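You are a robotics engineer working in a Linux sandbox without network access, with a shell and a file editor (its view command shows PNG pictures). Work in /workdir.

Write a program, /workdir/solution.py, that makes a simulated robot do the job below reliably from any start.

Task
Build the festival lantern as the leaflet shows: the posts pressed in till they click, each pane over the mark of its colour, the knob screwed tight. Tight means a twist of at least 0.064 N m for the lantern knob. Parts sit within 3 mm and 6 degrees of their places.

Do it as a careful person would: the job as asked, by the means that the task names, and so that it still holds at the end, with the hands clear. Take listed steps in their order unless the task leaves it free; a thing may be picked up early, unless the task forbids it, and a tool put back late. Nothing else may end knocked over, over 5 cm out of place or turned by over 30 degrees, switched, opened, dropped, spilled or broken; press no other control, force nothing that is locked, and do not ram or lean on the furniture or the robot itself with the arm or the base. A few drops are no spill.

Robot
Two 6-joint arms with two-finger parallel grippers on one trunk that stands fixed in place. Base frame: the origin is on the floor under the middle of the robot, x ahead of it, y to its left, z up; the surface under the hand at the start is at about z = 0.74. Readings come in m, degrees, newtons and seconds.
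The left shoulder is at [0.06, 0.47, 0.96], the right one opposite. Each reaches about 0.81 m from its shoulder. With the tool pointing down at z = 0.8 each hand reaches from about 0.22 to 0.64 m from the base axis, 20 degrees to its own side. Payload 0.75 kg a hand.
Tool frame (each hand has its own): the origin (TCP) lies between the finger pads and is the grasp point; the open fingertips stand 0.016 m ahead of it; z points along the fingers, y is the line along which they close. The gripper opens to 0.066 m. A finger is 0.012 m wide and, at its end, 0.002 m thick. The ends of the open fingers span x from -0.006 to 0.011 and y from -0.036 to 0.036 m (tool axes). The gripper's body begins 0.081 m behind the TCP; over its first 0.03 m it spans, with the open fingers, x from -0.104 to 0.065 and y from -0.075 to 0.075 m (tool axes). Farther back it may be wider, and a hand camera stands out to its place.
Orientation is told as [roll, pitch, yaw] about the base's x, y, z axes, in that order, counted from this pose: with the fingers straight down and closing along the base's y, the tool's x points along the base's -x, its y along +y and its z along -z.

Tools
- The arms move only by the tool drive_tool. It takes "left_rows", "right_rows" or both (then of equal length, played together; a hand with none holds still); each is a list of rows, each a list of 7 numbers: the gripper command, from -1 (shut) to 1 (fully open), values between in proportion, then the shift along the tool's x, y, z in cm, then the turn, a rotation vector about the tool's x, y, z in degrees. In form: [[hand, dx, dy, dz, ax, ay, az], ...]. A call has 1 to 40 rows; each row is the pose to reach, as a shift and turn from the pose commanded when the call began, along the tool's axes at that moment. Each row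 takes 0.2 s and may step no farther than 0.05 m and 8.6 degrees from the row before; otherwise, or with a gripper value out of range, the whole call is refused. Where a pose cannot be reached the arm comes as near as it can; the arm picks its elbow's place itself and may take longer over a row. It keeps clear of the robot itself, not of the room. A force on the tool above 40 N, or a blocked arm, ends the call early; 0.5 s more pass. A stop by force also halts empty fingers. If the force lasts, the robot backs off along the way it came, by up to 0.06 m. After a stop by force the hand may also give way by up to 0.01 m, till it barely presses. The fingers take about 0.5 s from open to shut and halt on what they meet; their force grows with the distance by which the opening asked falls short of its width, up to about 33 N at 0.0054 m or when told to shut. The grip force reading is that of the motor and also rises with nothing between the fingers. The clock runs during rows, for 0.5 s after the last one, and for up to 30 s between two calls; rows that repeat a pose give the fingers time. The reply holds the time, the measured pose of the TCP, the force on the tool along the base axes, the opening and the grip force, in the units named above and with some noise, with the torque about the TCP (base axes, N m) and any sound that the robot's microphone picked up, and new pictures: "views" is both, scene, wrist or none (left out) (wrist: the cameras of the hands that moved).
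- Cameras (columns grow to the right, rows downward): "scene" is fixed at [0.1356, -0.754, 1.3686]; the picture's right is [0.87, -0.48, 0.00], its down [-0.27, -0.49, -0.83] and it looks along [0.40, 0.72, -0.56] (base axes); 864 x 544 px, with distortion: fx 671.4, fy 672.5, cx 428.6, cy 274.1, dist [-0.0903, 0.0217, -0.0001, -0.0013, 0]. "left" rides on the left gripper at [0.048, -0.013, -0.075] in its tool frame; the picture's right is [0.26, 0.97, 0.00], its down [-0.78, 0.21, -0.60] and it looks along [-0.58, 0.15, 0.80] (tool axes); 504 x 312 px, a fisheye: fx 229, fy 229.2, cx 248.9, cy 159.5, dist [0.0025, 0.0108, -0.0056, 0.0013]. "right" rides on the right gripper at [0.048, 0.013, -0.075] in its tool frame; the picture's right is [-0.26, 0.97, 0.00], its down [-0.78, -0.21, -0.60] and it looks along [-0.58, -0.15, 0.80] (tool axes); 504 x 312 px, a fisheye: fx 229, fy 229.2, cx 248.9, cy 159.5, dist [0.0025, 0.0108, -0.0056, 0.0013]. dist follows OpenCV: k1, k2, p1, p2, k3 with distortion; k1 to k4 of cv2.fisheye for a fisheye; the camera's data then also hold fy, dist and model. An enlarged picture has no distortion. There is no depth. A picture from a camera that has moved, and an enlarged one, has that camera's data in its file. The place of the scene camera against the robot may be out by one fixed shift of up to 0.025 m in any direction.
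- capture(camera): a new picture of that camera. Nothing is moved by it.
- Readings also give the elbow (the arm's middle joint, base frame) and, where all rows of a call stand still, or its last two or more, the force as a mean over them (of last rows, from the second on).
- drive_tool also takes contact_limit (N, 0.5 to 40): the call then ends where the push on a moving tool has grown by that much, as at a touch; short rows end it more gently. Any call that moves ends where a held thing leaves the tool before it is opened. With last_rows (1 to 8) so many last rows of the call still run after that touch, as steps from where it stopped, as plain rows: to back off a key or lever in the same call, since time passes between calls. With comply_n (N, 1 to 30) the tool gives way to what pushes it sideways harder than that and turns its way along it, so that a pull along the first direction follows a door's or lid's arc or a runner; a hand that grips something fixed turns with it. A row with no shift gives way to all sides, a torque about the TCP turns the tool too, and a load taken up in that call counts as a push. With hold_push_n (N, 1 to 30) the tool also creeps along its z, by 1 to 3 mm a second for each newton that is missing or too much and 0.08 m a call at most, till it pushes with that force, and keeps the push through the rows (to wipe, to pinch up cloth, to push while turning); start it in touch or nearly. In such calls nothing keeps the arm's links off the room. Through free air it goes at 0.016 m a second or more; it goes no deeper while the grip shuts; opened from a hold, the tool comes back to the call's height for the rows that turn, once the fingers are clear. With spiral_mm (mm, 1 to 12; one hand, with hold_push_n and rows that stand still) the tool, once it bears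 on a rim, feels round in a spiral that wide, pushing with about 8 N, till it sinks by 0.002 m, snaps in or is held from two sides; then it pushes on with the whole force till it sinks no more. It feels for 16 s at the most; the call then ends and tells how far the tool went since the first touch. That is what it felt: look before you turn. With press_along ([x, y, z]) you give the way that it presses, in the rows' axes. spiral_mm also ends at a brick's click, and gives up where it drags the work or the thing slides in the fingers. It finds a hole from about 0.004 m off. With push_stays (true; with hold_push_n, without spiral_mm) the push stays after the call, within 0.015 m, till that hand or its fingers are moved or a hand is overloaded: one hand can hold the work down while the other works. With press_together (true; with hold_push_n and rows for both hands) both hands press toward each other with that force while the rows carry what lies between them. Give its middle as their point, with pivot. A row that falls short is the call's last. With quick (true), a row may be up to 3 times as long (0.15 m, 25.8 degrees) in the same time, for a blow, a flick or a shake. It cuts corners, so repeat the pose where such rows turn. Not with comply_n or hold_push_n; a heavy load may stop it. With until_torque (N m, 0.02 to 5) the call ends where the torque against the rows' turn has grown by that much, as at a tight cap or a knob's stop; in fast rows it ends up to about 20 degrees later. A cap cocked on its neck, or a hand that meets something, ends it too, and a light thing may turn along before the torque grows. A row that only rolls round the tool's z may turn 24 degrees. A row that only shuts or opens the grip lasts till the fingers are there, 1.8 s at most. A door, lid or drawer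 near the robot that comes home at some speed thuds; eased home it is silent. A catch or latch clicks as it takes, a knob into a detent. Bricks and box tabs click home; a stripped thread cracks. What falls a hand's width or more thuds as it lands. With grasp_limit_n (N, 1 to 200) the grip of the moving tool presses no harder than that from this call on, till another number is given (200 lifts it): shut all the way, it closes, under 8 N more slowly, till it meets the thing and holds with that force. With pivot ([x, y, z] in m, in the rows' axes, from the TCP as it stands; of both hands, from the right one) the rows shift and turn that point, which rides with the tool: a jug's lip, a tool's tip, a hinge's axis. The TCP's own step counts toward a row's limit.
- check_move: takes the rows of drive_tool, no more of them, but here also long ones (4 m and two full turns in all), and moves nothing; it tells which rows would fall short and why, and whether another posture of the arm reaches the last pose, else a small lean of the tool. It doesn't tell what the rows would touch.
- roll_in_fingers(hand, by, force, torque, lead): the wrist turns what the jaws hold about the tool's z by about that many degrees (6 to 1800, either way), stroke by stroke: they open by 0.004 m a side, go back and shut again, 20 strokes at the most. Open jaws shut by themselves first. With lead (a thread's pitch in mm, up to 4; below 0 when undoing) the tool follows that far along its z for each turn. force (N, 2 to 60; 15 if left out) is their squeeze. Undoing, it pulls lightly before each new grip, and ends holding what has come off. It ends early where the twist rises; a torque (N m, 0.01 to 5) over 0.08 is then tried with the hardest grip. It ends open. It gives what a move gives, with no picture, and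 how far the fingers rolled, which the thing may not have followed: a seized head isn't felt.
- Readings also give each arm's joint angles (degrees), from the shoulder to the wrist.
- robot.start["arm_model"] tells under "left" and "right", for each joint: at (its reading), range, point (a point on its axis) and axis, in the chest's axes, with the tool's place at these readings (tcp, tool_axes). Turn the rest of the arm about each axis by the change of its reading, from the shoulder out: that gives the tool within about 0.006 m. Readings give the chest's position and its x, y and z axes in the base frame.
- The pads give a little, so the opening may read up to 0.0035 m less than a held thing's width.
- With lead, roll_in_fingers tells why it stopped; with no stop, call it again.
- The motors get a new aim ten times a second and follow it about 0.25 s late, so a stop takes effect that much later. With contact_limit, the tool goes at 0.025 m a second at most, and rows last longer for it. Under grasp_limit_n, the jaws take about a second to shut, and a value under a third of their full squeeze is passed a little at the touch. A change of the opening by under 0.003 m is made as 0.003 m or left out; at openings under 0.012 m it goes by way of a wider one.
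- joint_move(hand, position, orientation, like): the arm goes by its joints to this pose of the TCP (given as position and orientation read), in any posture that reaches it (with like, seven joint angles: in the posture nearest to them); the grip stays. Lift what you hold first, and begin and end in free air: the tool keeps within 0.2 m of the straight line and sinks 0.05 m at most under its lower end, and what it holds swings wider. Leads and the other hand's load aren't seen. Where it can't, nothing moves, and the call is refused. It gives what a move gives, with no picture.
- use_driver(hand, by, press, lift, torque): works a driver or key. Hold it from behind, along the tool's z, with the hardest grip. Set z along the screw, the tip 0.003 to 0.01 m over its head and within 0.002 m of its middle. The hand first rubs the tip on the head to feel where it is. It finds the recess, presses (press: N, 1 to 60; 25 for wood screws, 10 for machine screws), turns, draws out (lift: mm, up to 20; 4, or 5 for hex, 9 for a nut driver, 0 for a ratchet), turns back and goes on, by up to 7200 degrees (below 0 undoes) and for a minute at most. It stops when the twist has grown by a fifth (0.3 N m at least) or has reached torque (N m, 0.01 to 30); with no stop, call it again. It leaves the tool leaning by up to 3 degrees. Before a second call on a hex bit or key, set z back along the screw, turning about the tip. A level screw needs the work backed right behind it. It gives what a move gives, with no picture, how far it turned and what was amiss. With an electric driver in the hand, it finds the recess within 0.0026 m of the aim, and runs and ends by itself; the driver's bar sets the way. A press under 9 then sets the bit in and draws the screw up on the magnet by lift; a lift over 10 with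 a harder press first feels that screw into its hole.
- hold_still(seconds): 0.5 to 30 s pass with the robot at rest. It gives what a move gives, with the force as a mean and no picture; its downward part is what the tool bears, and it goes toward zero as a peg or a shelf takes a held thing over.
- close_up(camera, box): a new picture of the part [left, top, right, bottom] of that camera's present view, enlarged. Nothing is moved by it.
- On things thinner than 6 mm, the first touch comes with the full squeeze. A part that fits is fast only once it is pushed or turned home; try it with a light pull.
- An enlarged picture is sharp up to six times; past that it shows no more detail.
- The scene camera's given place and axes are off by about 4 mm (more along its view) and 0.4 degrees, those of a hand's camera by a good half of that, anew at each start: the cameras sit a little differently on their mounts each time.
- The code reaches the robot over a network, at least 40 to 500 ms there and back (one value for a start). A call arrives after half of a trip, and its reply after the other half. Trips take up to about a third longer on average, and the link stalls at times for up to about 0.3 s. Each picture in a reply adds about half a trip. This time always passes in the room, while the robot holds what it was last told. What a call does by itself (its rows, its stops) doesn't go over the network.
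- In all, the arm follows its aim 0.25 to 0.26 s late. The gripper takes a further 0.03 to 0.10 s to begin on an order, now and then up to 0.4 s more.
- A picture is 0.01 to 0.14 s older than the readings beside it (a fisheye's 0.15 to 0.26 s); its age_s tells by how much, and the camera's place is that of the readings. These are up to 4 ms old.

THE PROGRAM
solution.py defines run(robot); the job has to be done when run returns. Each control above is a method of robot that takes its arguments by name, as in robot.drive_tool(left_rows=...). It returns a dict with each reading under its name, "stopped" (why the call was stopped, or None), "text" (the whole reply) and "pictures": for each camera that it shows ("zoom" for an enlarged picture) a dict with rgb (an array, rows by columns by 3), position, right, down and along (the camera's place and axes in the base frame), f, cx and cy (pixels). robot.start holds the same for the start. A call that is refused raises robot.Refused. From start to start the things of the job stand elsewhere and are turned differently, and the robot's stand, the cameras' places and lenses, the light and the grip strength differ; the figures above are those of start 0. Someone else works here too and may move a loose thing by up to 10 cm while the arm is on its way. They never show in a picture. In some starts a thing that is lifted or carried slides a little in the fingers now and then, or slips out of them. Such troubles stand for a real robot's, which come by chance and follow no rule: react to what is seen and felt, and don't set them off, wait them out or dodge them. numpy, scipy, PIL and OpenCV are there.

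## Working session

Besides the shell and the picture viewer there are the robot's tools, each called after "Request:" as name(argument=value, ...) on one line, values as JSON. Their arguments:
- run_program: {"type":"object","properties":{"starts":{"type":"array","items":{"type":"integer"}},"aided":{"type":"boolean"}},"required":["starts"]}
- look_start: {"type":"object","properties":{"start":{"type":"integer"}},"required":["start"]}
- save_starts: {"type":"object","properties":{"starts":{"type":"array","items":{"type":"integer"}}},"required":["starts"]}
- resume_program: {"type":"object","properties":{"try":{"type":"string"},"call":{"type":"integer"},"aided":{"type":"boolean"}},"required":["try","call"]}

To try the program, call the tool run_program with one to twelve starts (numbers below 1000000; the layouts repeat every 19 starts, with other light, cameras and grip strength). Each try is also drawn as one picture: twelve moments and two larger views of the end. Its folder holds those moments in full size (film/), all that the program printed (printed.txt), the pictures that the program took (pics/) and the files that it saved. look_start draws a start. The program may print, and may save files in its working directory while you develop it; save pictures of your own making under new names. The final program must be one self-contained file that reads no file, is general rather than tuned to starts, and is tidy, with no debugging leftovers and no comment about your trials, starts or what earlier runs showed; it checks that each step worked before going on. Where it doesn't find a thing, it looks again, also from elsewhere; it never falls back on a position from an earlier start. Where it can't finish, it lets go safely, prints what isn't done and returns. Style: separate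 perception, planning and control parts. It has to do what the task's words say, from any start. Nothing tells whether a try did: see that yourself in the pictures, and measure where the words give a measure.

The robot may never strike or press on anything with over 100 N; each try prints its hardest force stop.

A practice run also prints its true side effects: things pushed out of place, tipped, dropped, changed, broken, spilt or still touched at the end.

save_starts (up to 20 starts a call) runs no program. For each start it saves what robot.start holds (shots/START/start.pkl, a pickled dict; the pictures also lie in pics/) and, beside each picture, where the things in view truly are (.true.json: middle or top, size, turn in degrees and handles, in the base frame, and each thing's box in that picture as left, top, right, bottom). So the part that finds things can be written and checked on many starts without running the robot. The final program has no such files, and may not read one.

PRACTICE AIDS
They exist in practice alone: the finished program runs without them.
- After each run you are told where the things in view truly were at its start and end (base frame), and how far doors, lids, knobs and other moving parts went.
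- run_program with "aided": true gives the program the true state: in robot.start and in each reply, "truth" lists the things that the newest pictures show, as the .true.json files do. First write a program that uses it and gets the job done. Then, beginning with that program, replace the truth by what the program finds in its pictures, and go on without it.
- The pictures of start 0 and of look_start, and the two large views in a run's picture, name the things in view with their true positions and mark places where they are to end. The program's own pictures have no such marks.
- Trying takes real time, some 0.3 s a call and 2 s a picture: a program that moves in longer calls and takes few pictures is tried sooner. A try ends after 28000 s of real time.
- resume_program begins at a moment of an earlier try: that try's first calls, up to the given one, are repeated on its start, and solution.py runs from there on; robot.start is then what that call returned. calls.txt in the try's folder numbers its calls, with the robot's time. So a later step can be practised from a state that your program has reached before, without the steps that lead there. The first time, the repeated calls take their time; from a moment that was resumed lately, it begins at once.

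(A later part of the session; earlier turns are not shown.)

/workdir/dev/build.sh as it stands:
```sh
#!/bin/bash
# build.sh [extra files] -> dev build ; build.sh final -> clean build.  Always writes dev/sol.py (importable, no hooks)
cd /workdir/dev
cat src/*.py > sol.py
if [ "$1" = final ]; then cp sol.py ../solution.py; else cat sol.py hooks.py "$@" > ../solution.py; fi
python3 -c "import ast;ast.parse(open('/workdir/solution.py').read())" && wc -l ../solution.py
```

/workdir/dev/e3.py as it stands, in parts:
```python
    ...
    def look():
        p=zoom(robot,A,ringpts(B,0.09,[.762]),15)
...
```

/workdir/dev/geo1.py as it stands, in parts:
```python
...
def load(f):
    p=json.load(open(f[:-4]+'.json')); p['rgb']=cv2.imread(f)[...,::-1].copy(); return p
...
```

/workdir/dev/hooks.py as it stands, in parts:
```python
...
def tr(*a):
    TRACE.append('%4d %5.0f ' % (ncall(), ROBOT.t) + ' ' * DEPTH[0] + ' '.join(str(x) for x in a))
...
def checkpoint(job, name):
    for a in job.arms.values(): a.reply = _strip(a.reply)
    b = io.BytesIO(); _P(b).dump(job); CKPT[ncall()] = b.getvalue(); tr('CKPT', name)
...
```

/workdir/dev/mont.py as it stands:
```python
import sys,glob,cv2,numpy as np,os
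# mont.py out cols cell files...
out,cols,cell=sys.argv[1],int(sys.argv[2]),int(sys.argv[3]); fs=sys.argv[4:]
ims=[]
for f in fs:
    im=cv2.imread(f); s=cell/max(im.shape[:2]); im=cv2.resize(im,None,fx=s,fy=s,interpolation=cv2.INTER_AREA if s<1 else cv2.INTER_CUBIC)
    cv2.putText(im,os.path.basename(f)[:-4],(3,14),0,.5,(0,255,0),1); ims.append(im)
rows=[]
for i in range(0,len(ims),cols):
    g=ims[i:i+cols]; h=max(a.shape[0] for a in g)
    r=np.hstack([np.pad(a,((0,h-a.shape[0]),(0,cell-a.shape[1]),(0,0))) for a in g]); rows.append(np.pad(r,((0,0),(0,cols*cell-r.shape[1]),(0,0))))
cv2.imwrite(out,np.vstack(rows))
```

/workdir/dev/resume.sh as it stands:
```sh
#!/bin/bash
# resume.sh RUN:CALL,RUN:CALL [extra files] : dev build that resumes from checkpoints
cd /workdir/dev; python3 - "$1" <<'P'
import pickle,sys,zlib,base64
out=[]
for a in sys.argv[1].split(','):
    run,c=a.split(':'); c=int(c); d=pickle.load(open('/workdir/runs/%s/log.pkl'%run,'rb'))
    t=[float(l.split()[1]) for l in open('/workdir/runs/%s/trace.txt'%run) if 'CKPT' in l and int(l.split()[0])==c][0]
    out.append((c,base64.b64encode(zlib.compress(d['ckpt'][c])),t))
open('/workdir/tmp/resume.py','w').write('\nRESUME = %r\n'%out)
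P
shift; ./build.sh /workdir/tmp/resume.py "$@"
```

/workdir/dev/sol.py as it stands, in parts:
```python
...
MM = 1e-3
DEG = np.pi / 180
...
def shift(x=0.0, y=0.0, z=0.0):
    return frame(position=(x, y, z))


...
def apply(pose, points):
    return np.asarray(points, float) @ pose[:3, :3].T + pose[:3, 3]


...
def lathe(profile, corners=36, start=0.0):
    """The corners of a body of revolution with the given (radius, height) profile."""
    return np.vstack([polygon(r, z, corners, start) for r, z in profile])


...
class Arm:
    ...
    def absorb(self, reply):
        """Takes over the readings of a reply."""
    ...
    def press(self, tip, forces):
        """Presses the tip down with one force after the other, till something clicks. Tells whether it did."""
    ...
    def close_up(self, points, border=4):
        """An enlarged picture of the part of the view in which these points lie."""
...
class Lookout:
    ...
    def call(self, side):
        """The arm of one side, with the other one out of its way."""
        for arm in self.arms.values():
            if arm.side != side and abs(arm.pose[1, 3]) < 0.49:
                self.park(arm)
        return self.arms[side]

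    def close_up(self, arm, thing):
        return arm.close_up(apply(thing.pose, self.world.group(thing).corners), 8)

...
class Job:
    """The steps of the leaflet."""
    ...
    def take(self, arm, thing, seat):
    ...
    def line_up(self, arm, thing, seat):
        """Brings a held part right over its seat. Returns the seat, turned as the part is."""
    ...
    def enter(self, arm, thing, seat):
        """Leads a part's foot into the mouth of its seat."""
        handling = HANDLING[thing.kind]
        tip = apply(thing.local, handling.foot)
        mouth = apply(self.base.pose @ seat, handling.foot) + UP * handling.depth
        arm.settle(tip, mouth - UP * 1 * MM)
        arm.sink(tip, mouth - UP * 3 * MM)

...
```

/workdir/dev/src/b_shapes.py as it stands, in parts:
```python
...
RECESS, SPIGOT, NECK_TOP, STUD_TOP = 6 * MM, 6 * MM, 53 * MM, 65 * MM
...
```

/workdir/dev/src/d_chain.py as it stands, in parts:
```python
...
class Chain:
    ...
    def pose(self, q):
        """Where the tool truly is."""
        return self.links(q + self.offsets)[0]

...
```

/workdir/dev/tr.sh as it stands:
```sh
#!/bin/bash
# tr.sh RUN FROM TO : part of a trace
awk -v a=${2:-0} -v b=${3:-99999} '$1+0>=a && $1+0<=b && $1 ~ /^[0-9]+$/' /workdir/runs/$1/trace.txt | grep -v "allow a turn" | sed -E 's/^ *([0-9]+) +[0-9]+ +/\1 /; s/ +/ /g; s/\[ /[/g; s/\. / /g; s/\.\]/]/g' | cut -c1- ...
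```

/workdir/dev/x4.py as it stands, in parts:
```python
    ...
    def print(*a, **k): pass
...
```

```bash
cd /workdir && dev/tr.sh 013_start1 447 540; tail -5 runs/013_start1/calls.txt; head -5 runs/013_start1/calls.txt; cat runs/013_start1/printed.txt | tail -20; ls runs/013_start1
```

```text
447 creep 6 miss [0.3 -0.6 2 -0.2 -0.1 -0.1] F [-0.3 -0.5 -2.1] op 24.2
447 > check_seated left pane
448 fit#78 base pic 448 share 0.66 n 576 [-0.3 0.2 -0.3 -0 0 -0.1] at [322.8 -13.4 761.1]
448 fit#79 pane pic 448 share 0.92 n 21 [-0 -0 0 0.1 -0 -0.2] at [269.1 -14.3 761.1]
448 CKPT a pane
448 > set_ring
448 > mount right ring
448 > park left
449 go [354.3 520.3 1044.8] [-8 -10 104 -2 83 1]
449 > take right ring
449 > grasp right ring 0.0520 0.0240
450 go [287.3 -185.9 797 ] [51 22 117 -2 43 20]
451 fit#80 ring pic 451 share 0.82 n 165 [-0 -0.8 1.4 -0.1 0 -0.1] at [312.8 -237.8 750.6]
452 creep 3 miss [1.7 1.9 -0 0.2 -0.1 0.4] F [-0.3 -0.6 0.8] op 51.5
453 creep 2 miss [0.1 -0.3 0.4 -0.2 0.2 0.2] F [0.8 0.8 2.1] op 51.5
454 settle miss 0.62 calls 1 wl -0.43 q [51 24 117 -3 40 20]
455 sink [0.5 1.2 1.7] F [-0.3 -0.4 0.9]
456 move_fingers op 28.5 f 33
457 creep 6 miss [2.2 2.4 3.5 0.6 -0.3 0.1] F [-0.8 0.2 -2.8] op 28.5
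457 > line_up right ring
458 fit#81 ring pic 458 share 0.86 n 133 [0.5 0 0.2 -0.1 -0 -0 ] at [315.1 -234.5 778.9]
459 go [268.3 -8.7 925.4] [66 33 70 -2 79 -26]
460 fit#82 base pic 460 share 0.75 n 201 [0.6 1.1 -0.4 -0 0.1 -0.1] at [323.4 -12.4 760.7]
461 fit#83 ring pic 461 share 0.85 n 132 [-0 0 -0 -0 0 -0] at [323.1 -11.4 906.3]
462 creep 3 miss [-0.8 -1.5 -5 -0.5 0.2 0.1] F [-1.2 -2.4 -0.7] op 28.5
463 creep 3 miss [0.3 0.1 0.4 -0.2 0 0 ] F [0.4 1.1 1 ] op 28.5
463 > lower right ring
463 > enter right ring
466 settle miss 0.14 calls 3 wl -0.12 q [66 34 71 -2 77 -26]
467 sink [-0.4 -0.6 -2.3] F [-1.4 -3.1 -0.7]
468 creep 3 miss [0.4 0.5 1.2 0.3 -0.1 -0.1] F [-1.1 -3 1.9] op 28.5
470 press False calls 2
470 height -0.6
470 < lower True
472 move_fingers op 52.6 f 0
473 creep 5 miss [0.3 -0 0.8 0.3 -0.1 0.1] F [0.3 -0.5 -2.1] op 52.6
473 > check_seated right ring
474 fit#84 base pic 474 share 0.69 n 407 [0.2 0.6 -1 -0.2 0.1 -0.3] at [323.6 -11.7 759.6]
474 fit#85 ring pic 474 share 0.87 n 184 [0 0.1 -0 0.3 -0.1 0.1] at [323.7 -11.2 865.6]
474 CKPT the ring
474 > set_dome
474 > mount right dome
474 > take right dome
474 > grasp right dome 0.0480 0.0360
475 go [469.4 -274.8 847.4] [26 29 92 -3 62 6]
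476 fit#86 dome pic 476 share 0.89 n 149 [-1.3 -1.1 2.2 0.5 -1.6 0 ] at [458.9 -277.7 742.4]
477 creep 4 miss [0.6 -0.1 -0.1 0.2 0 -0.4] F [2 2 1.1] op 47.6
478 creep 3 miss [0.6 0.9 0.5 -0.1 -0.4 0.4] F [-0.2 0 1 ] op 47.6
480 settle miss 0.30 calls 2 wl -0.22 q [26 31 96 -3 54 6]
481 sink [0.8 -0.1 2 ] F [-1.6 -0.7 0.2]
482 move_fingers op 21.5 f 33
483 creep 6 miss [0.4 1 1 0.3 -0.1 0.2] F [-0.2 0 -4.3] op 21.5
483 > line_up right dome
484 fit#87 dome pic 484 share 0.88 n 99 [0.2 -0.1 -0.2 -0.1 1.1 -0.1] at [459.2 -276.5 768.4]
485 go [321.7 -10.7 967 ] [61 38 52 -3 91 9]
486 fit#88 base pic 486 share 0.97 n 115 [-0.4 -0.2 -0.4 0.1 -0 0.1] at [323.2 -11.9 759.2]
487 fit#89 dome pic 487 share 0.83 n 94 [-0.1 -0.2 0 0.2 -0.1 0.3] at [320.5 -12.3 905.1]
488 creep 2 miss [0.9 -1 0.4 0 0.1 -0.1] F [-3.8 -5.9 -2.7] op 21.5
489 creep 6 miss [0.9 -0.9 -1.9 0.1 0 -0.1] F [1.1 1.1 1.2] op 21.5
489 > lower right dome
489 > enter right dome
496 settle miss 1.32 calls 7 wl -0.37 q [60 38 56 -3 87 9]
497 sink [0.5 0.1 -0.9] F [-1.7 -3.2 -0.8]
498 creep 2 miss [0.2 -0.4 -0.1 -0 0.1 -0.1] F [-2.7 -1.8 1 ] op 21.5
500 press False calls 2
500 height -1.5
500 < lower True
502 move_fingers op 48.4 f 0
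503 creep 6 miss [-0.1 -1.2 0.9 0.1 -0.2 0.1] F [-3.4 -5.3 -1.7] op 48.4
503 > check_seated right dome
504 fit#90 base pic 504 share 0.66 n 222 [0.4 0.7 0.6 0.1 -0 -0 ] at [323.6 -11.2 759.8]
504 fit#91 dome pic 504 share 0.87 n 132 [0.3 0.3 -2 -0.3 0 -0 ] at [323.9 -10.8 868.8]
504 CKPT the dome
504 > set_knob
504 > take right knob
504 > grasp right knob 0.0460 0.0385
505 go [354 -373 808.5] [18 13 130 -2 39 -42]
506 fit#92 knob pic 506 share 0.84 n 61 [-0.4 -1.5 -0.4 0.5 -0.5 -0 ] at [344.6 -376.7 741.8]
507 creep 4 miss [0.3 0.1 -1.1 0.1 0.2 -0.4] F [1.2 0.6 0.8] op 45.2
508 creep 3 miss [0 -0.4 -0.4 0 0.3 -0.2] F [0.7 0.1 1.6] op 45.2
509 settle miss 0.59 calls 1 wl -0.29 q [18 18 131 -1 31 -44]
510 sink [-0.5 -0.4 0.2] F [-1.2 0 1.2]
511 move_fingers op 23.0 f 33
512 creep 6 miss [7.5 1.8 4.9 0.1 -0.8 -0.1] F [-0.8 0.2 -1.4] op 23.0
512 > line_up right knob
513 fit#93 knob pic 513 share 0.89 n 45 [0.2 0.4 -1 1.1 0.1 0 ] at [351.5 -374.4 770.8]
514 go [322.4 -13.3 1005.6] [60 40 40 -3 103 -11]
515 fit#94 base pic 515 share 0.76 n 208 [0 0.2 0.3 -0.1 0.1 0 ] at [323.6 -11 760.1]
516 fit#95 knob pic 516 share 0.87 n 45 [0.1 0 -0.2 -0.5 0.4 0 ] at [322.3 -12.6 984.5]
517 creep 2 miss [0.3 -0.2 -4.3 -0 -0 -0.2] F [0.7 0.4 1.9] op 23.0
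518 creep 11 miss [-0.6 -1.2 0.7 -0.1 0.1 -0.1] F [4.8 6 0.6] op 23.0
518 > enter right knob
525 settle miss 0.57 calls 7 wl -0.46 q [60 38 51 -3 93 -11]
526 sink [0.9 0.2 1.8] F [-1.2 -2.1 3.2]
526 CKPT the knob
526 > park left
527 go [354.5 520.4 1045 ] [-8 -10 104 -2 83 1]
527 > park right
528 go [355.8 -519.9 1043 ] [-9 -10 104 -2 87 -0]
524 914.8 s drive_tool
525 916.0 s drive_tool
526 918.1 s drive_tool
527 919.2 s drive_tool
528 923.1 s drive_tool
1 0.9 s joint_move
2 1.8 s joint_move
3 4.8 s drive_tool
4 4.9 s capture
5 9.7 s drive_tool
left to do 0 []
real 1826 s pics 81 cpu 45
calls.txt
film
film.png
log.pkl
pics
printed.txt
solution.py
trace.txt
```

```bash
cd /workdir && cat > dev/x_knob.py <<'E'

def prepare(job):
    def set_knob():
        self = job
        arm = self.look.call("right")
        seat = self.dome.local @ shift(z=STUD_TOP - 2 * MM)
        self.take(arm, self.knob, seat)
        seat = self.line_up(arm, self.knob, seat)
        self.enter(arm, self.knob, seat)
        arm.press(apply(self.knob.local, [0, 0, 0]), [2])
        checkpoint(job, 'knob on')
        tr('knob', self.knob.position * 1e3, 'dome', self.dome.position * 1e3)
        for i in range(4):
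            r = self.robot.roll_in_fingers(hand="right", by=900, lead=1.0, torque=0.1)
            print(r['text'][:900]); print({k: v for k, v in r.items() if k not in ('text', 'pictures', 'truth') and not k.startswith(('left', 'chest', 'right'))})
            arm.absorb(r)
            tr('after roll', arm.pose[:3, 3] * 1e3, arm.q / DEG, arm.opening)
            arm.close_up(apply(self.dome.pose, lathe([(0.03, 0.03), (0.03, 0.09)])))
    job.set_knob = set_knob
E
dev/resume.sh 013_start1:504 x_knob.py
```

```text
1947 ../solution.py
```

Request:
resume_program(try="013_start1", call=504, aided=true)

```text
start 1: the program ran to its end; ended at 914 s after 19 calls; force stops 0; side effects: lantern knob is still touched; picture: runs/014_start1/film.png
truly, at the start (base frame, m): lantern base middle [0.367, 0.059, 0.751], turned 34.0 degrees; electric candle middle [0.48, -0.152, 0.773], turned 18.0 degrees; pink lantern pane middle [0.398, 0.374, 0.796], turned -84.0 degrees; orange lantern pane middle [0.261, 0.36, 0.796], turned -84.0 degrees; teal lantern pane middle [0.444, 0.378, 0.796], turned -84.0 degrees; pink lantern pane middle [0.49, 0.383, 0.796], turned -84.0 degrees; orange lantern pane middle [0.352, 0.369, 0.796], turned -84.0 degrees; teal lantern pane middle [0.307, 0.364, 0.796], turned -84.0 degrees; lantern crown ring middle [0.312, -0.24, 0.757], turned -90.0 degrees; lantern dome middle [0.457, -0.282, 0.777], turned 27.0 degrees; lantern post middle [0.273, 0.241, 0.81], turned -84.0 degrees; lantern post middle [0.318, 0.245, 0.81], turned -84.0 degrees; lantern post middle [0.364, 0.25, 0.81], turned -84.0 degrees; lantern post middle [0.41, 0.254, 0.81], turned -84.0 degrees; lantern post middle [0.456, 0.259, 0.81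], turned -84.0 degrees; lantern post middle [0.501, 0.263, 0.81], turned -84.0 degrees
truly, at the end (base frame, m): lantern base middle [0.324, -0.015, 0.751], turned -150.0 degrees; pink lantern pane middle [0.297, -0.062, 0.814], turned 150.0 degrees; orange lantern pane middle [0.351, -0.061, 0.814], turned -150.0 degrees; teal lantern pane middle [0.27, -0.014, 0.814], turned -90.0 degrees; pink lantern pane middle [0.35, 0.032, 0.814], turned -30.0 degrees; orange lantern pane middle [0.298, 0.032, 0.814], turned -150.0 degrees; teal lantern pane middle [0.378, -0.014, 0.814], turned 90.0 degrees; lantern crown ring middle [0.324, -0.014, 0.873], turned -30.0 degrees; lantern dome middle [0.325, -0.014, 0.904], turned 57.0 degrees; lantern post middle [0.27, 0.017, 0.813], turned 30.0 degrees; lantern post middle [0.324, 0.047, 0.813], turned 31.0 degrees; lantern post middle [0.27, -0.046, 0.813], turned 30.0 degrees; lantern post middle [0.378, 0.016, 0.813], turned 29.0 degrees; lantern post middle [0.323, -0.077, 0.813], turned 30.0 degrees; lantern post middle [0.377, -0.046, 0.813], turned 89.0 degrees; lantern knob middle [0.325, -0.014, 0.945], turned -19.0 degrees
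b(robot).work()
    ~~~~~~~~~~~~~~~^^
  File "solution.py", line 1803, in work
    getattr(self, self.steps[0][1])()
    ~~~~~~~~~~~~~~~~~~~~~~~~~~~~~~~^^
  File "solution.py", line 1939, in set_knob
    checkpoint(job, 'knob on')
    ~~~~~~~~~~^^^^^^^^^^^^^^^^
  File "solution.py", line 1901, in checkpoint
    b = io.BytesIO(); _P(b).dump(job); CKPT[ncall()] = b.getvalue(); tr('CKPT', name)
                      ~~~~~~~~~~^^^^^
AttributeError: Can't get local object 'prepare.<locals>.set_knob'

left to do 1 []
real 94 s pics 4 cpu 5
```

```bash
cd /workdir && cat > dev/x_knob.py <<'E'

def _set_knob(self):
    arm = self.look.call("right")
    if self.knob.holder is not arm:
        seat = self.dome.local @ shift(z=STUD_TOP - 2 * MM)
        self.take(arm, self.knob, seat)
        seat = self.line_up(arm, self.knob, seat)
        self.enter(arm, self.knob, seat)
        arm.press(apply(self.knob.local, [0, 0, 0]), [2])
        steps = self.steps; self.steps = list(steps); checkpoint(self, 'knob on'); self.steps = steps
    tr('knob', self.knob.position * 1e3, 'dome', self.dome.position * 1e3)
    for i in range(4):
        r = self.robot.roll_in_fingers(hand="right", by=900, lead=1.0, torque=0.1)
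        print({k: v for k, v in r.items() if k not in ('text', 'pictures', 'truth') and not k.startswith(('left', 'chest', 'right'))})
        arm.absorb(r)
        tr('after roll', arm.pose[:3, 3] * 1e3, arm.q / DEG, arm.opening)
        arm.close_up(apply(self.dome.pose, lathe([(0.03, 0.03), (0.03, 0.09)])))
        tr([(t['name'], t.get('middle'), t.get('turn')) if 'name' in t else t for t in (ROBOT.truth or []) if 'knob' in str(t) or 'dome' in str(t)])
Job.set_knob = _set_knob
E
dev/resume.sh 013_start1:504 x_knob.py
```

```text
1947 ../solution.py
```

Request:
resume_program(try="013_start1", call=504, aided=true)

```text
start 1: the program ran to its end; ended at 1163 s after 30 calls; force stops 0; side effects: none; picture: runs/015_start1/film.png
truly, at the start (base frame, m): lantern base middle [0.367, 0.059, 0.751], turned 34.0 degrees; electric candle middle [0.48, -0.152, 0.773], turned 18.0 degrees; pink lantern pane middle [0.398, 0.374, 0.796], turned -84.0 degrees; orange lantern pane middle [0.261, 0.36, 0.796], turned -84.0 degrees; teal lantern pane middle [0.444, 0.378, 0.796], turned -84.0 degrees; pink lantern pane middle [0.49, 0.383, 0.796], turned -84.0 degrees; orange lantern pane middle [0.352, 0.369, 0.796], turned -84.0 degrees; teal lantern pane middle [0.307, 0.364, 0.796], turned -84.0 degrees; lantern crown ring middle [0.312, -0.24, 0.757], turned -90.0 degrees; lantern dome middle [0.457, -0.282, 0.777], turned 27.0 degrees; lantern post middle [0.273, 0.241, 0.81], turned -84.0 degrees; lantern post middle [0.318, 0.245, 0.81], turned -84.0 degrees; lantern post middle [0.364, 0.25, 0.81], turned -84.0 degrees; lantern post middle [0.41, 0.254, 0.81], turned -84.0 degrees; lantern post middle [0.456, 0.259, 0.81], turned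 -84.0 degrees; lantern post middle [0.501, 0.263, 0.81], turned -84.0 degrees
truly, at the end (base frame, m): lantern base middle [0.324, -0.014, 0.751], turned -151.0 degrees; teal lantern pane middle [0.269, -0.013, 0.814], turned -91.0 degrees; pink lantern pane middle [0.351, 0.033, 0.814], turned -31.0 degrees; orange lantern pane middle [0.298, 0.034, 0.814], turned -151.0 degrees; lantern crown ring middle [0.324, -0.013, 0.873], turned -31.0 degrees; lantern dome middle [0.323, -0.013, 0.904], turned -21.0 degrees; lantern post middle [0.27, 0.018, 0.813], turned 29.0 degrees; lantern post middle [0.325, 0.048, 0.813], turned 30.0 degrees; lantern post middle [0.269, -0.044, 0.813], turned 29.0 degrees; lantern post middle [0.378, 0.016, 0.813], turned 28.0 degrees; lantern post middle [0.323, -0.076, 0.813], turned 29.0 degrees; lantern knob middle [0.323, -0.013, 0.943], turned -47.0 degrees; blue roof tray middle [0.365, -0.24, 0.746], turned -90.0 degrees; blue post tray middle [0.381, 0.326, 0.753], turned -84.0 degrees; lantern leaflet middle [0.674, 0.075, 0.873], turned -95.0 degrees
{'stopped': None, 't': 989.4, 'fingers rolled': 379.0, 'strokes': 5}
{'stopped': None, 't': 1055.9, 'fingers rolled': 222.0, 'strokes': 4}
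{'stopped': 'the twist at the wrist rose to the torque asked for', 't': 1124.5, 'fingers rolled': 146.0, 'strokes': 5}
{'stopped': 'the twist at the wrist rose to the torque asked for', 't': 1161.8, 'fingers rolled': 307.0, 'strokes': 4}
^^^^^^
  File "solution.py", line 1435, in park
    self.go(arm, arm.chain.joints(frame(tool_rotation(side * 10 * DEG), (0.36, side * 0.52, 1.04))))
    ~~~~~~~^^^^^^^^^^^^^^^^^^^^^^^^^^^^^^^^^^^^^^^^^^^^^^^^^^^^^^^^^^^^^^^^^^^^^^^^^^^^^^^^^^^^^^^^^
  File "solution.py", line 1873, in g
    try: r = f(self, *a, **k)
             ~^^^^^^^^^^^^^^^
  File "solution.py", line 1420, in go
    raise Trouble(f"the {arm.side} hand finds no free way")
<run_path>.Trouble: the right hand finds no free way

left to do 0 ['534:the right hand finds no free way']
real 1083 s pics 8 cpu 6
```

```bash
cd /workdir && W=400 dev/tr.sh 015_start1 518 540; ls runs/015_start1/pics | tail -12; python3 - <<'E'
import pickle
d=pickle.load(open('runs/015_start1/log.pkl','rb'))
for n,k,r in d['log']:
    if n=='roll_in_fingers': print(r['text'][:1100]); print('---')
E
```

```text
518 creep 2 miss [1.4 -1.3 -3.8 -0.3 0.2 0 ] F [0.6 1.2 1.3] op 23.0
519 creep 11 miss [1.3 -0.1 0 0.1 -0.2 -0.4] F [4.7 5.8 0.5] op 23.0
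519 > enter right knob
522 settle miss 0.55 calls 3 wl -0.26 q [60 38 52 -2 92 9]
523 sink [-1.5 -0.1 -1.9] F [-2.2 -3.1 -0.2]
525 press False calls 2
525 CKPT knob on
525 knob [322.8 -11.7 930.7] dome [324.2 -11.1 871 ]
526 ! roll_in_fingers {'fingers rolled': 379.0, 'strokes': 5}
526 after roll [324.2 -15.6 944.6] [59.8 39.1 53 -1.7 91.9 175.3] 0.0659
527 [('lantern dome', None, None), ('lantern knob', None, None)]
528 ! roll_in_fingers {'fingers rolled': 222.0, 'strokes': 4}
528 after roll [323.9 -12 926.9] [60.2 39.8 55.2 -2.3 88.6 154.4] 0.0659
529 [('lantern dome', None, None), ('lantern knob', None, None)]
530 ! roll_in_fingers {'stopped': 'the twist at the wrist rose to the torque asked for', 'fingers rolled': 146.0, 'strokes': 5}
530 after roll [324.2 -11.5 930.2] [60.2 39.9 54.3 -2.2 89.4 -41.2] 0.0655
531 [('lantern dome', None, None), ('lantern knob', None, None)]
532 ! roll_in_fingers {'stopped': 'the twist at the wrist rose to the torque asked for', 'fingers rolled': 307.0, 'strokes': 4}
532 after roll [322 -9.4 927.5] [60.3 40.6 53.5 -1.7 90 68.5] 0.055
533 [('lantern dome', None, None), ('lantern knob', None, None)]
533 CKPT the knob
533 > park left
534 go [354.8 520.2 1045.4] [-8 -10 104 -2 83 1]
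534 > park right
534 RAISE Trouble the right hand finds no free way
534 Traceback (most recent call last):
570_zoom.json
570_zoom.png
571_zoom.json
571_zoom.png
582_zoom.json
582_zoom.png
585_zoom.json
585_zoom.png
588_zoom.json
588_zoom.png
590_zoom.json
590_zoom.png
t: 989.4
left_position: [0.3651, 0.5218, 1.0471]
left_orientation: [2.3, -2.7, 8.6]
left_force: [-2.3, -0.4, -1.3]
left_mean force: [-1.9, -0.34, -1.26]
left_ft_torque: [0.05, -0.09, -0.03]
left_gripper_width: 0.0242
left_grasp_force: 0.0
left_joint angles: [-8.1, -11.1, 0.0, 104.8, -2.4, 83.7, 0.7]
left_elbow: [0.0611, 0.47, 1.266]
right_position: [0.3274, -0.0226, 0.9453]
right_orientation: [1.4, -4.2, -115.6]
right_force: [2.4, 6.0, 1.3]
right_mean force: [2.15, 3.79, -0.16]
right_ft_torque: [-0.05, 0.05, 0.02]
right_gripper_width: 0.0659
right_grasp_force: 0.0
right_joint angles: [59.8, 39.1, 0.0, 53.0, -1.7, 91.9, 175.3]
right_elbow: [0.1789, -0.2671, 1.1551]
chest position: [-0.0002, 0.0003, 0.96]
chest axes: [[1.0, 0.0, 0.0], [0.0, 1.0, 0.0], [0.0, 0.0, 1.0]]
fingers rolled: 379.0
strokes: 5
---
t: 1055.9
left_position: [0.3652, 0.5218, 1.0472]
left_orientation: [2.3, -2.7, 8.6]
left_force: [-1.3, -0.2, -1.7]
left_mean force: [-1.8, -0.3, -0.98]
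left_ft_torque: [0.01, -0.1, 0.0]
left_gripper_width: 0.0242
left_grasp_force: 0.0
left_joint angles: [-8.1, -11.1, 0.0, 104.7, -2.3, 83.7, 0.7]
left_elbow: [0.0611, 0.47, 1.266]
right_position: [0.3272, -0.0189, 0.9276]
right_orientation: [0.6, -4.2, -94.1]
right_force: [1.2, 1.7, -0.4]
right_mean force: [0.83, 1.44, -0.09]
right_ft_torque: [-0.04, 0.1, -0.01]
right_gripper_width: 0.0659
right_grasp_force: 0.1
right_joint angles: [60.2, 39.8, 0.0, 55.1, -2.3, 88.6, 154.4]
right_elbow: [0.1781, -0.2641, 1.1532]
chest position: [-0.0002, 0.0003, 0.96]
chest axes: [[1.0, 0.0, 0.0], [0.0, 1.0, 0.0], [0.0, 0.0, 1.0]]
fingers rolled: 222.0
strokes: 4
---
t: 1124.5
left_position: [0.3652, 0.5218, 1.0473]
left_orientation: [2.3, -2.7, 8.6]
left_force: [-1.9, -0.4, -2.2]
left_mean force: [-1.92, -0.33, -1.11]
left_ft_torque: [0.07, -0.11, 0.01]
left_gripper_width: 0.0242
left_grasp_force: 0.1
left_joint angles: [-8.1, -11.1, 0.0, 104.7, -2.3, 83.7, 0.7]
left_elbow: [0.0611, 0.47, 1.266]
right_position: [0.3275, -0.0184, 0.9309]
right_orientation: [0.7, 4.1, 101.5]
right_force: [-0.5, -0.9, -0.9]
right_mean force: [-0.69, -1.37, -0.14]
right_ft_torque: [0.03, -0.04, 0.03]
right_gripper_width: 0.0655
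right_grasp_force: 0.1
right_joint angles: [60.2, 39.9, 0.0, 54.3, -2.2, 89.4, -41.2]
right_elbow: [0.1781, -0.2629, 1.1519]
chest position: [-0.0002, 0.0003, 0.96]
chest axes: [[1.0, 0.0, 0.0], [0.0, 1.0, 0.0], [0.0, 0.0, 1.0]]
fingers rolled: 146.0
strokes: 5
stopped: the twist at the wrist rose to the torque asked for
---
t: 1161.8
left_position: [0.3653, 0.5218, 1.0473]
left_orientation: [2.3, -2.7, 8.6]
left_force: [-2.3, -0.5, -1.2]
left_mean force: [-1.91, -0.09, -1.03]
left_ft_torque: [0.05, -0.1, 0.0]
left_gripper_width: 0.0242
left_grasp_force: 0.1
left_joint angles: [-8.1, -11.0, 0.0, 104.7, -2.3, 83.7, 0.7]
left_elbow: [0.0611, 0.47, 1.266]
right_position: [0.3253, -0.0163, 0.9281]
right_orientation: [-4.4, -0.1, -8.2]
right_force: [-1.2, -2.2, -0.2]
right_mean force: [-0.66, -1.42, -0.43]
right_ft_torque: [0.02, 0.0, -0.02]
right_gripper_width: 0.055
right_grasp_force: 0.0
right_joint angles: [60.3, 40.7, 0.0, 53.5, -1.7, 90.0, 68.6]
right_elbow: [0.1787, -0.261, 1.1489]
chest position: [-0.0002, 0.0003, 0.96]
chest axes: [[1.0, 0.0, 0.0], [0.0, 1.0, 0.0], [0.0, 0.0, 1.0]]
fingers rolled: 307.0
strokes: 4
stopped: the twist at the wrist rose to the torque asked for
---
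```

View /workdir/runs/015_start1/film.png

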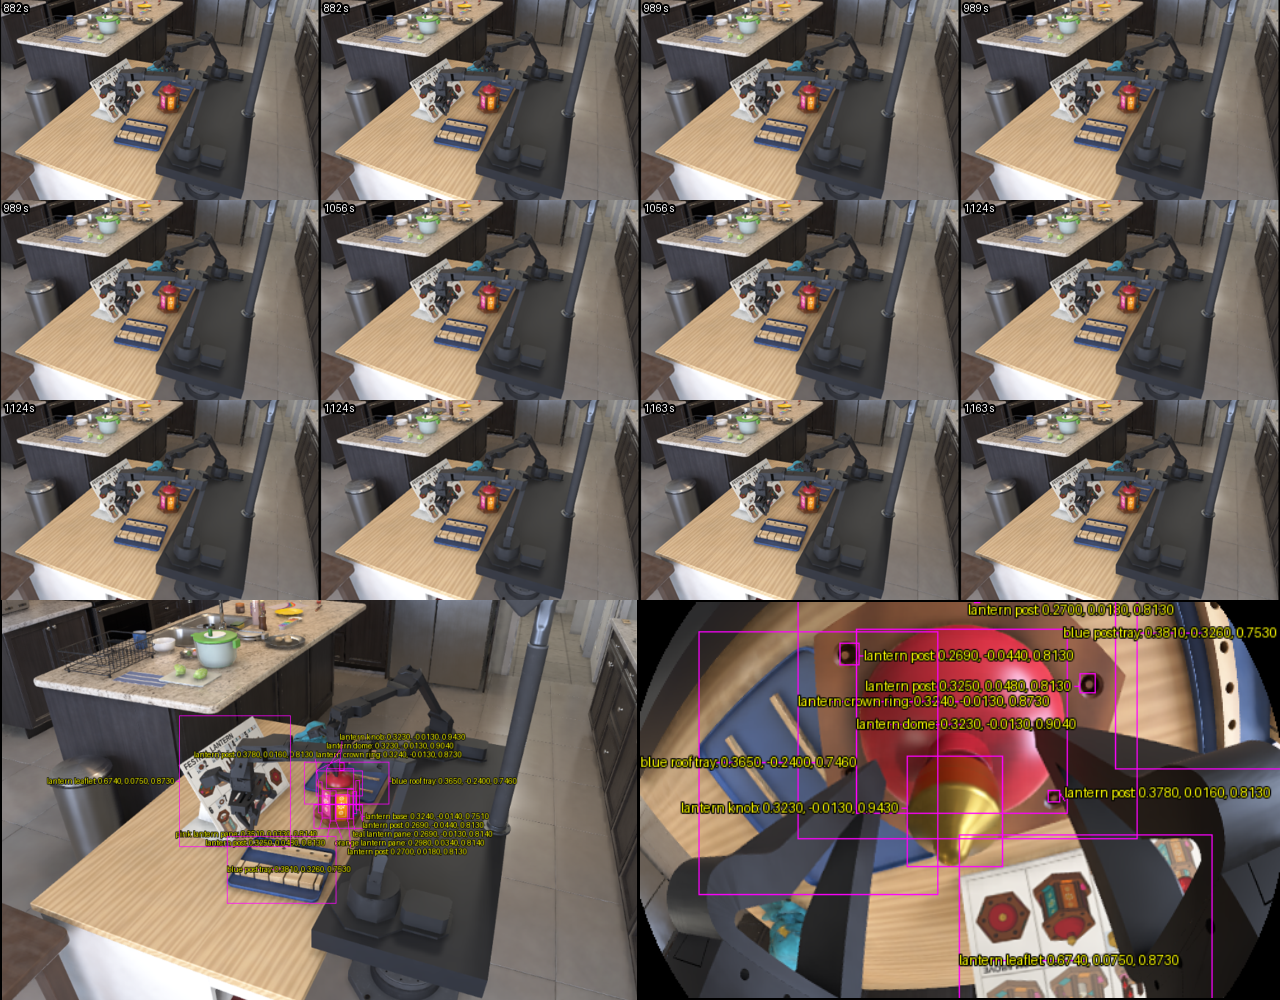

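```bash
cd /workdir && python3 dev/mont.py tmp/a.png 4 400 runs/015_start1/pics/{571,582,585,588,590}_zoom.png runs/015_start1/pics/570_zoom.png; ls runs/015_start1/film; python3 - <<'E'
import pickle
d=pickle.load(open('runs/015_start1/log.pkl','rb'))
for n,k,r in d['log']:
    t=r.get('truth')
    if t: print(n,[x for x in t if 'knob' in str(x) or 'dome' in str(x)])
E
```

```text
00_882s.png
01_882s.png
02_989s.png
03_989s.png
04_989s.png
05_1056s.png
06_1056s.png
07_1124s.png
08_1124s.png
09_1124s.png
10_1163s.png
11_1163s.png
start [{'name': 'lantern dome', 'centre': [0.324, -0.014, 0.904], 'size': [0.092, 0.092, 0.065], 'yaw': 57.0, 'tilt': 0, 'foot_top_z': [0.871, 0.936]}, {'name': 'lantern knob', 'centre': [0.344, -0.379, 0.754], 'size': [0.025, 0.025, 0.028], 'yaw': -9.0, 'tilt': 0, 'foot_top_z': [0.74, 0.768]}]
drive_tool [{'name': 'lantern dome', 'centre': [0.324, -0.014, 0.904], 'size': [0.092, 0.092, 0.065], 'yaw': 57.0, 'tilt': 0, 'foot_top_z': [0.871, 0.936]}, {'name': 'lantern knob', 'centre': [0.344, -0.379, 0.754], 'size': [0.025, 0.025, 0.028], 'yaw': -9.0, 'tilt': 0, 'foot_top_z': [0.74, 0.768]}]
close_up [{'name': 'lantern dome', 'centre': [0.324, -0.014, 0.904], 'size': [0.092, 0.092, 0.065], 'yaw': 57.0, 'tilt': 0, 'foot_top_z': [0.871, 0.936]}, {'name': 'lantern knob', 'centre': [0.344, -0.379, 0.754], 'size': [0.025, 0.025, 0.028], 'yaw': -9.0, 'tilt': 0, 'foot_top_z': [0.74, 0.768]}]
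drive_tool [{'name': 'lantern dome', 'centre': [0.324, -0.014, 0.904], 'size': [0.092, 0.092, 0.065], 'yaw': 57.0, 'tilt': 0, 'foot_top_z': [0.871, 0.936]}, {'name': 'lantern knob', 'centre': [0.344, -0.379, 0.754], 'size': [0.025, 0.025, 0.028], 'yaw': -9.0, 'tilt': 0, 'foot_top_z': [0.74, 0.768]}]
drive_tool [{'name': 'lantern dome', 'centre': [0.324, -0.014, 0.904], 'size': [0.092, 0.092, 0.065], 'yaw': 57.0, 'tilt': 0, 'foot_top_z': [0.871, 0.936]}, {'name': 'lantern knob', 'centre': [0.344, -0.379, 0.754], 'size': [0.025, 0.025, 0.028], 'yaw': -9.0, 'tilt': 0, 'foot_top_z': [0.74, 0.768]}]
drive_tool [{'name': 'lantern dome', 'centre': [0.324, -0.014, 0.904], 'size': [0.092, 0.092, 0.065], 'yaw': 57.0, 'tilt': 0, 'foot_top_z': [0.871, 0.936]}, {'name': 'lantern knob', 'centre': [0.344, -0.379, 0.754], 'size': [0.025, 0.025, 0.028], 'yaw': -9.0, 'tilt': 0, 'foot_top_z': [0.74, 0.768]}]
drive_tool [{'name': 'lantern dome', 'centre': [0.324, -0.014, 0.904], 'size': [0.092, 0.092, 0.065], 'yaw': 57.0, 'tilt': 0, 'foot_top_z': [0.871, 0.936]}, {'name': 'lantern knob', 'centre': [0.344, -0.379, 0.754], 'size': [0.025, 0.025, 0.028], 'yaw': -9.0, 'tilt': 0, 'foot_top_z': [0.74, 0.768]}]
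drive_tool [{'name': 'lantern dome', 'centre': [0.324, -0.014, 0.904], 'size': [0.092, 0.092, 0.065], 'yaw': 57.0, 'tilt': 0, 'foot_top_z': [0.871, 0.936]}, {'name': 'lantern knob', 'centre': [0.344, -0.379, 0.754], 'size': [0.025, 0.025, 0.028], 'yaw': -9.0, 'tilt': 0, 'foot_top_z': [0.74, 0.768]}]
drive_tool [{'name': 'lantern dome', 'centre': [0.324, -0.014, 0.904], 'size': [0.092, 0.092, 0.065], 'yaw': 57.0, 'tilt': 0, 'foot_top_z': [0.871, 0.936]}, {'name': 'lantern knob', 'centre': [0.344, -0.379, 0.754], 'size': [0.025, 0.025, 0.028], 'yaw': -9.0, 'tilt': 0, 'foot_top_z': [0.74, 0.768]}]
drive_tool [{'name': 'lantern dome', 'centre': [0.324, -0.014, 0.904], 'size': [0.092, 0.092, 0.065], 'yaw': 57.0, 'tilt': 0, 'foot_top_z': [0.871, 0.936]}, {'name': 'lantern knob', 'centre': [0.353, -0.377, 0.785], 'size': [0.025, 0.025, 0.028], 'yaw': -9.0, 'tilt': 1, 'foot_top_z': [0.77, 0.799]}]
close_up [{'name': 'lantern dome', 'centre': [0.324, -0.014, 0.904], 'size': [0.092, 0.092, 0.065], 'yaw': 57.0, 'tilt': 0, 'foot_top_z': [0.871, 0.936]}, {'name': 'lantern knob', 'centre': [0.353, -0.377, 0.785], 'size': [0.025, 0.025, 0.028], 'yaw': -9.0, 'tilt': 1, 'foot_top_z': [0.77, 0.799]}]
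drive_tool [{'name': 'lantern dome', 'centre': [0.324, -0.014, 0.904], 'size': [0.092, 0.092, 0.065], 'yaw': 57.0, 'tilt': 0, 'foot_top_z': [0.871, 0.936]}, {'name': 'lantern knob', 'centre': [0.322, -0.015, 0.998], 'size': [0.025, 0.025, 0.028], 'yaw': -19.0, 'tilt': 1, 'foot_top_z': [0.983, 1.012]}]
close_up [{'name': 'lantern dome', 'centre': [0.324, -0.014, 0.904], 'size': [0.092, 0.092, 0.065], 'yaw': 57.0, 'tilt': 0, 'foot_top_z': [0.871, 0.936]}, {'name': 'lantern knob', 'centre': [0.322, -0.015, 0.998], 'size': [0.025, 0.025, 0.028], 'yaw': -19.0, 'tilt': 1, 'foot_top_z': [0.983, 1.012]}]
close_up [{'name': 'lantern dome', 'centre': [0.324, -0.014, 0.904], 'size': [0.092, 0.092, 0.065], 'yaw': 57.0, 'tilt': 0, 'foot_top_z': [0.871, 0.936]}, {'name': 'lantern knob', 'centre': [0.323, -0.015, 0.998], 'size': [0.025, 0.025, 0.028], 'yaw': -19.0, 'tilt': 1, 'foot_top_z': [0.983, 1.012]}]
drive_tool [{'name': 'lantern dome', 'centre': [0.324, -0.014, 0.904], 'size': [0.092, 0.092, 0.065], 'yaw': 57.0, 'tilt': 0, 'foot_top_z': [0.871, 0.936]}, {'name': 'lantern knob', 'centre': [0.326, -0.015, 0.987], 'size': [0.025, 0.025, 0.028], 'yaw': -19.0, 'tilt': 1, 'foot_top_z': [0.973, 1.001]}]
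drive_tool [{'name': 'lantern dome', 'centre': [0.324, -0.014, 0.904], 'size': [0.092, 0.092, 0.065], 'yaw': 57.0, 'tilt': 0, 'foot_top_z': [0.871, 0.936]}, {'name': 'lantern knob', 'centre': [0.326, -0.013, 0.955], 'size': [0.025, 0.025, 0.028], 'yaw': -19.0, 'tilt': 1, 'foot_top_z': [0.941, 0.969]}]
drive_tool [{'name': 'lantern dome', 'centre': [0.324, -0.014, 0.904], 'size': [0.092, 0.092, 0.065], 'yaw': 57.0, 'tilt': 0, 'foot_top_z': [0.871, 0.936]}, {'name': 'lantern knob', 'centre': [0.326, -0.013, 0.955], 'size': [0.025, 0.025, 0.028], 'yaw': -19.0, 'tilt': 1, 'foot_top_z': [0.941, 0.969]}]
drive_tool [{'name': 'lantern dome', 'centre': [0.324, -0.014, 0.904], 'size': [0.092, 0.092, 0.065], 'yaw': 57.0, 'tilt': 0, 'foot_top_z': [0.871, 0.936]}, {'name': 'lantern knob', 'centre': [0.326, -0.013, 0.955], 'size': [0.025, 0.025, 0.028], 'yaw': -19.0, 'tilt': 1, 'foot_top_z': [0.941, 0.969]}]
drive_tool [{'name': 'lantern dome', 'centre': [0.324, -0.014, 0.904], 'size': [0.092, 0.092, 0.065], 'yaw': 57.0, 'tilt': 0, 'foot_top_z': [0.871, 0.936]}, {'name': 'lantern knob', 'centre': [0.324, -0.013, 0.955], 'size': [0.025, 0.025, 0.028], 'yaw': -19.0, 'tilt': 1, 'foot_top_z': [0.941, 0.969]}]
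drive_tool [{'name': 'lantern dome', 'centre': [0.324, -0.014, 0.904], 'size': [0.092, 0.092, 0.065], 'yaw': 56.0, 'tilt': 1, 'foot_top_z': [0.871, 0.938]}, {'name': 'lantern knob', 'centre': [0.324, -0.013, 0.945], 'size': [0.025, 0.025, 0.028], 'yaw': -19.0, 'tilt': 1, 'foot_top_z': [0.931, 0.959]}]
drive_tool [{'name': 'lantern dome', 'centre': [0.324, -0.014, 0.904], 'size': [0.092, 0.092, 0.065], 'yaw': 57.0, 'tilt': 1, 'foot_top_z': [0.871, 0.937]}, {'name': 'lantern knob', 'centre': [0.324, -0.013, 0.945], 'size': [0.025, 0.025, 0.028], 'yaw': -19.0, 'tilt': 1, 'foot_top_z': [0.93, 0.959]}]
drive_tool [{'name': 'lantern dome', 'centre': [0.324, -0.014, 0.904], 'size': [0.092, 0.092, 0.065], 'yaw': 56.0, 'tilt': 0, 'foot_top_z': [0.871, 0.937]}, {'name': 'lantern knob', 'centre': [0.323, -0.014, 0.945], 'size': [0.025, 0.025, 0.028], 'yaw': -19.0, 'tilt': 1, 'foot_top_z': [0.931, 0.959]}]
roll_in_fingers [{'name': 'lantern dome', 'centre': [0.324, -0.017, 0.904], 'size': [0.092, 0.092, 0.065], 'yaw': -28.0, 'tilt': 0, 'foot_top_z': [0.871, 0.936]}, {'name': 'lantern knob', 'centre': [0.324, -0.017, 0.943], 'size': [0.025, 0.025, 0.028], 'yaw': -41.0, 'tilt': 0, 'foot_top_z': [0.929, 0.957]}]
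close_up [{'name': 'lantern dome', 'centre': [0.324, -0.017, 0.904], 'size': [0.092, 0.092, 0.065], 'yaw': -28.0, 'tilt': 0, 'foot_top_z': [0.871, 0.936]}, {'name': 'lantern knob', 'centre': [0.324, -0.017, 0.943], 'size': [0.025, 0.025, 0.028], 'yaw': -41.0, 'tilt': 0, 'foot_top_z': [0.929, 0.957]}]
roll_in_fingers [{'name': 'lantern dome', 'centre': [0.324, -0.014, 0.904], 'size': [0.092, 0.092, 0.065], 'yaw': 114.0, 'tilt': 0, 'foot_top_z': [0.871, 0.936]}, {'name': 'lantern knob', 'centre': [0.324, -0.014, 0.943], 'size': [0.025, 0.025, 0.028], 'yaw': 98.0, 'tilt': 0, 'foot_top_z': [0.929, 0.957]}]
close_up [{'name': 'lantern dome', 'centre': [0.324, -0.014, 0.904], 'size': [0.092, 0.092, 0.065], 'yaw': 114.0, 'tilt': 0, 'foot_top_z': [0.871, 0.936]}, {'name': 'lantern knob', 'centre': [0.324, -0.014, 0.943], 'size': [0.025, 0.025, 0.028], 'yaw': 98.0, 'tilt': 0, 'foot_top_z': [0.929, 0.957]}]
roll_in_fingers [{'name': 'lantern dome', 'centre': [0.323, -0.012, 0.904], 'size': [0.092, 0.092, 0.065], 'yaw': -35.0, 'tilt': 0, 'foot_top_z': [0.871, 0.936]}, {'name': 'lantern knob', 'centre': [0.323, -0.012, 0.943], 'size': [0.025, 0.025, 0.028], 'yaw': -58.0, 'tilt': 0, 'foot_top_z': [0.929, 0.957]}]
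close_up [{'name': 'lantern dome', 'centre': [0.323, -0.012, 0.904], 'size': [0.092, 0.092, 0.065], 'yaw': -35.0, 'tilt': 0, 'foot_top_z': [0.871, 0.936]}, {'name': 'lantern knob', 'centre': [0.323, -0.012, 0.943], 'size': [0.025, 0.025, 0.028], 'yaw': -58.0, 'tilt': 0, 'foot_top_z': [0.929, 0.957]}]
roll_in_fingers [{'name': 'lantern dome', 'centre': [0.323, -0.013, 0.904], 'size': [0.092, 0.092, 0.065], 'yaw': -21.0, 'tilt': 0, 'foot_top_z': [0.871, 0.936]}, {'name': 'lantern knob', 'centre': [0.323, -0.013, 0.943], 'size': [0.025, 0.025, 0.028], 'yaw': -47.0, 'tilt': 0, 'foot_top_z': [0.929, 0.957]}]
close_up [{'name': 'lantern dome', 'centre': [0.323, -0.013, 0.904], 'size': [0.092, 0.092, 0.065], 'yaw': -21.0, 'tilt': 0, 'foot_top_z': [0.871, 0.936]}, {'name': 'lantern knob', 'centre': [0.323, -0.013, 0.943], 'size': [0.025, 0.025, 0.028], 'yaw': -47.0, 'tilt': 0, 'foot_top_z': [0.929, 0.957]}]
drive_tool [{'name': 'lantern dome', 'centre': [0.323, -0.013, 0.904], 'size': [0.092, 0.092, 0.065], 'yaw': -21.0, 'tilt': 0, 'foot_top_z': [0.871, 0.936]}, {'name': 'lantern knob', 'centre': [0.323, -0.013, 0.943], 'size': [0.025, 0.025, 0.028], 'yaw': -47.0, 'tilt': 0, 'foot_top_z': [0.929, 0.957]}]
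```

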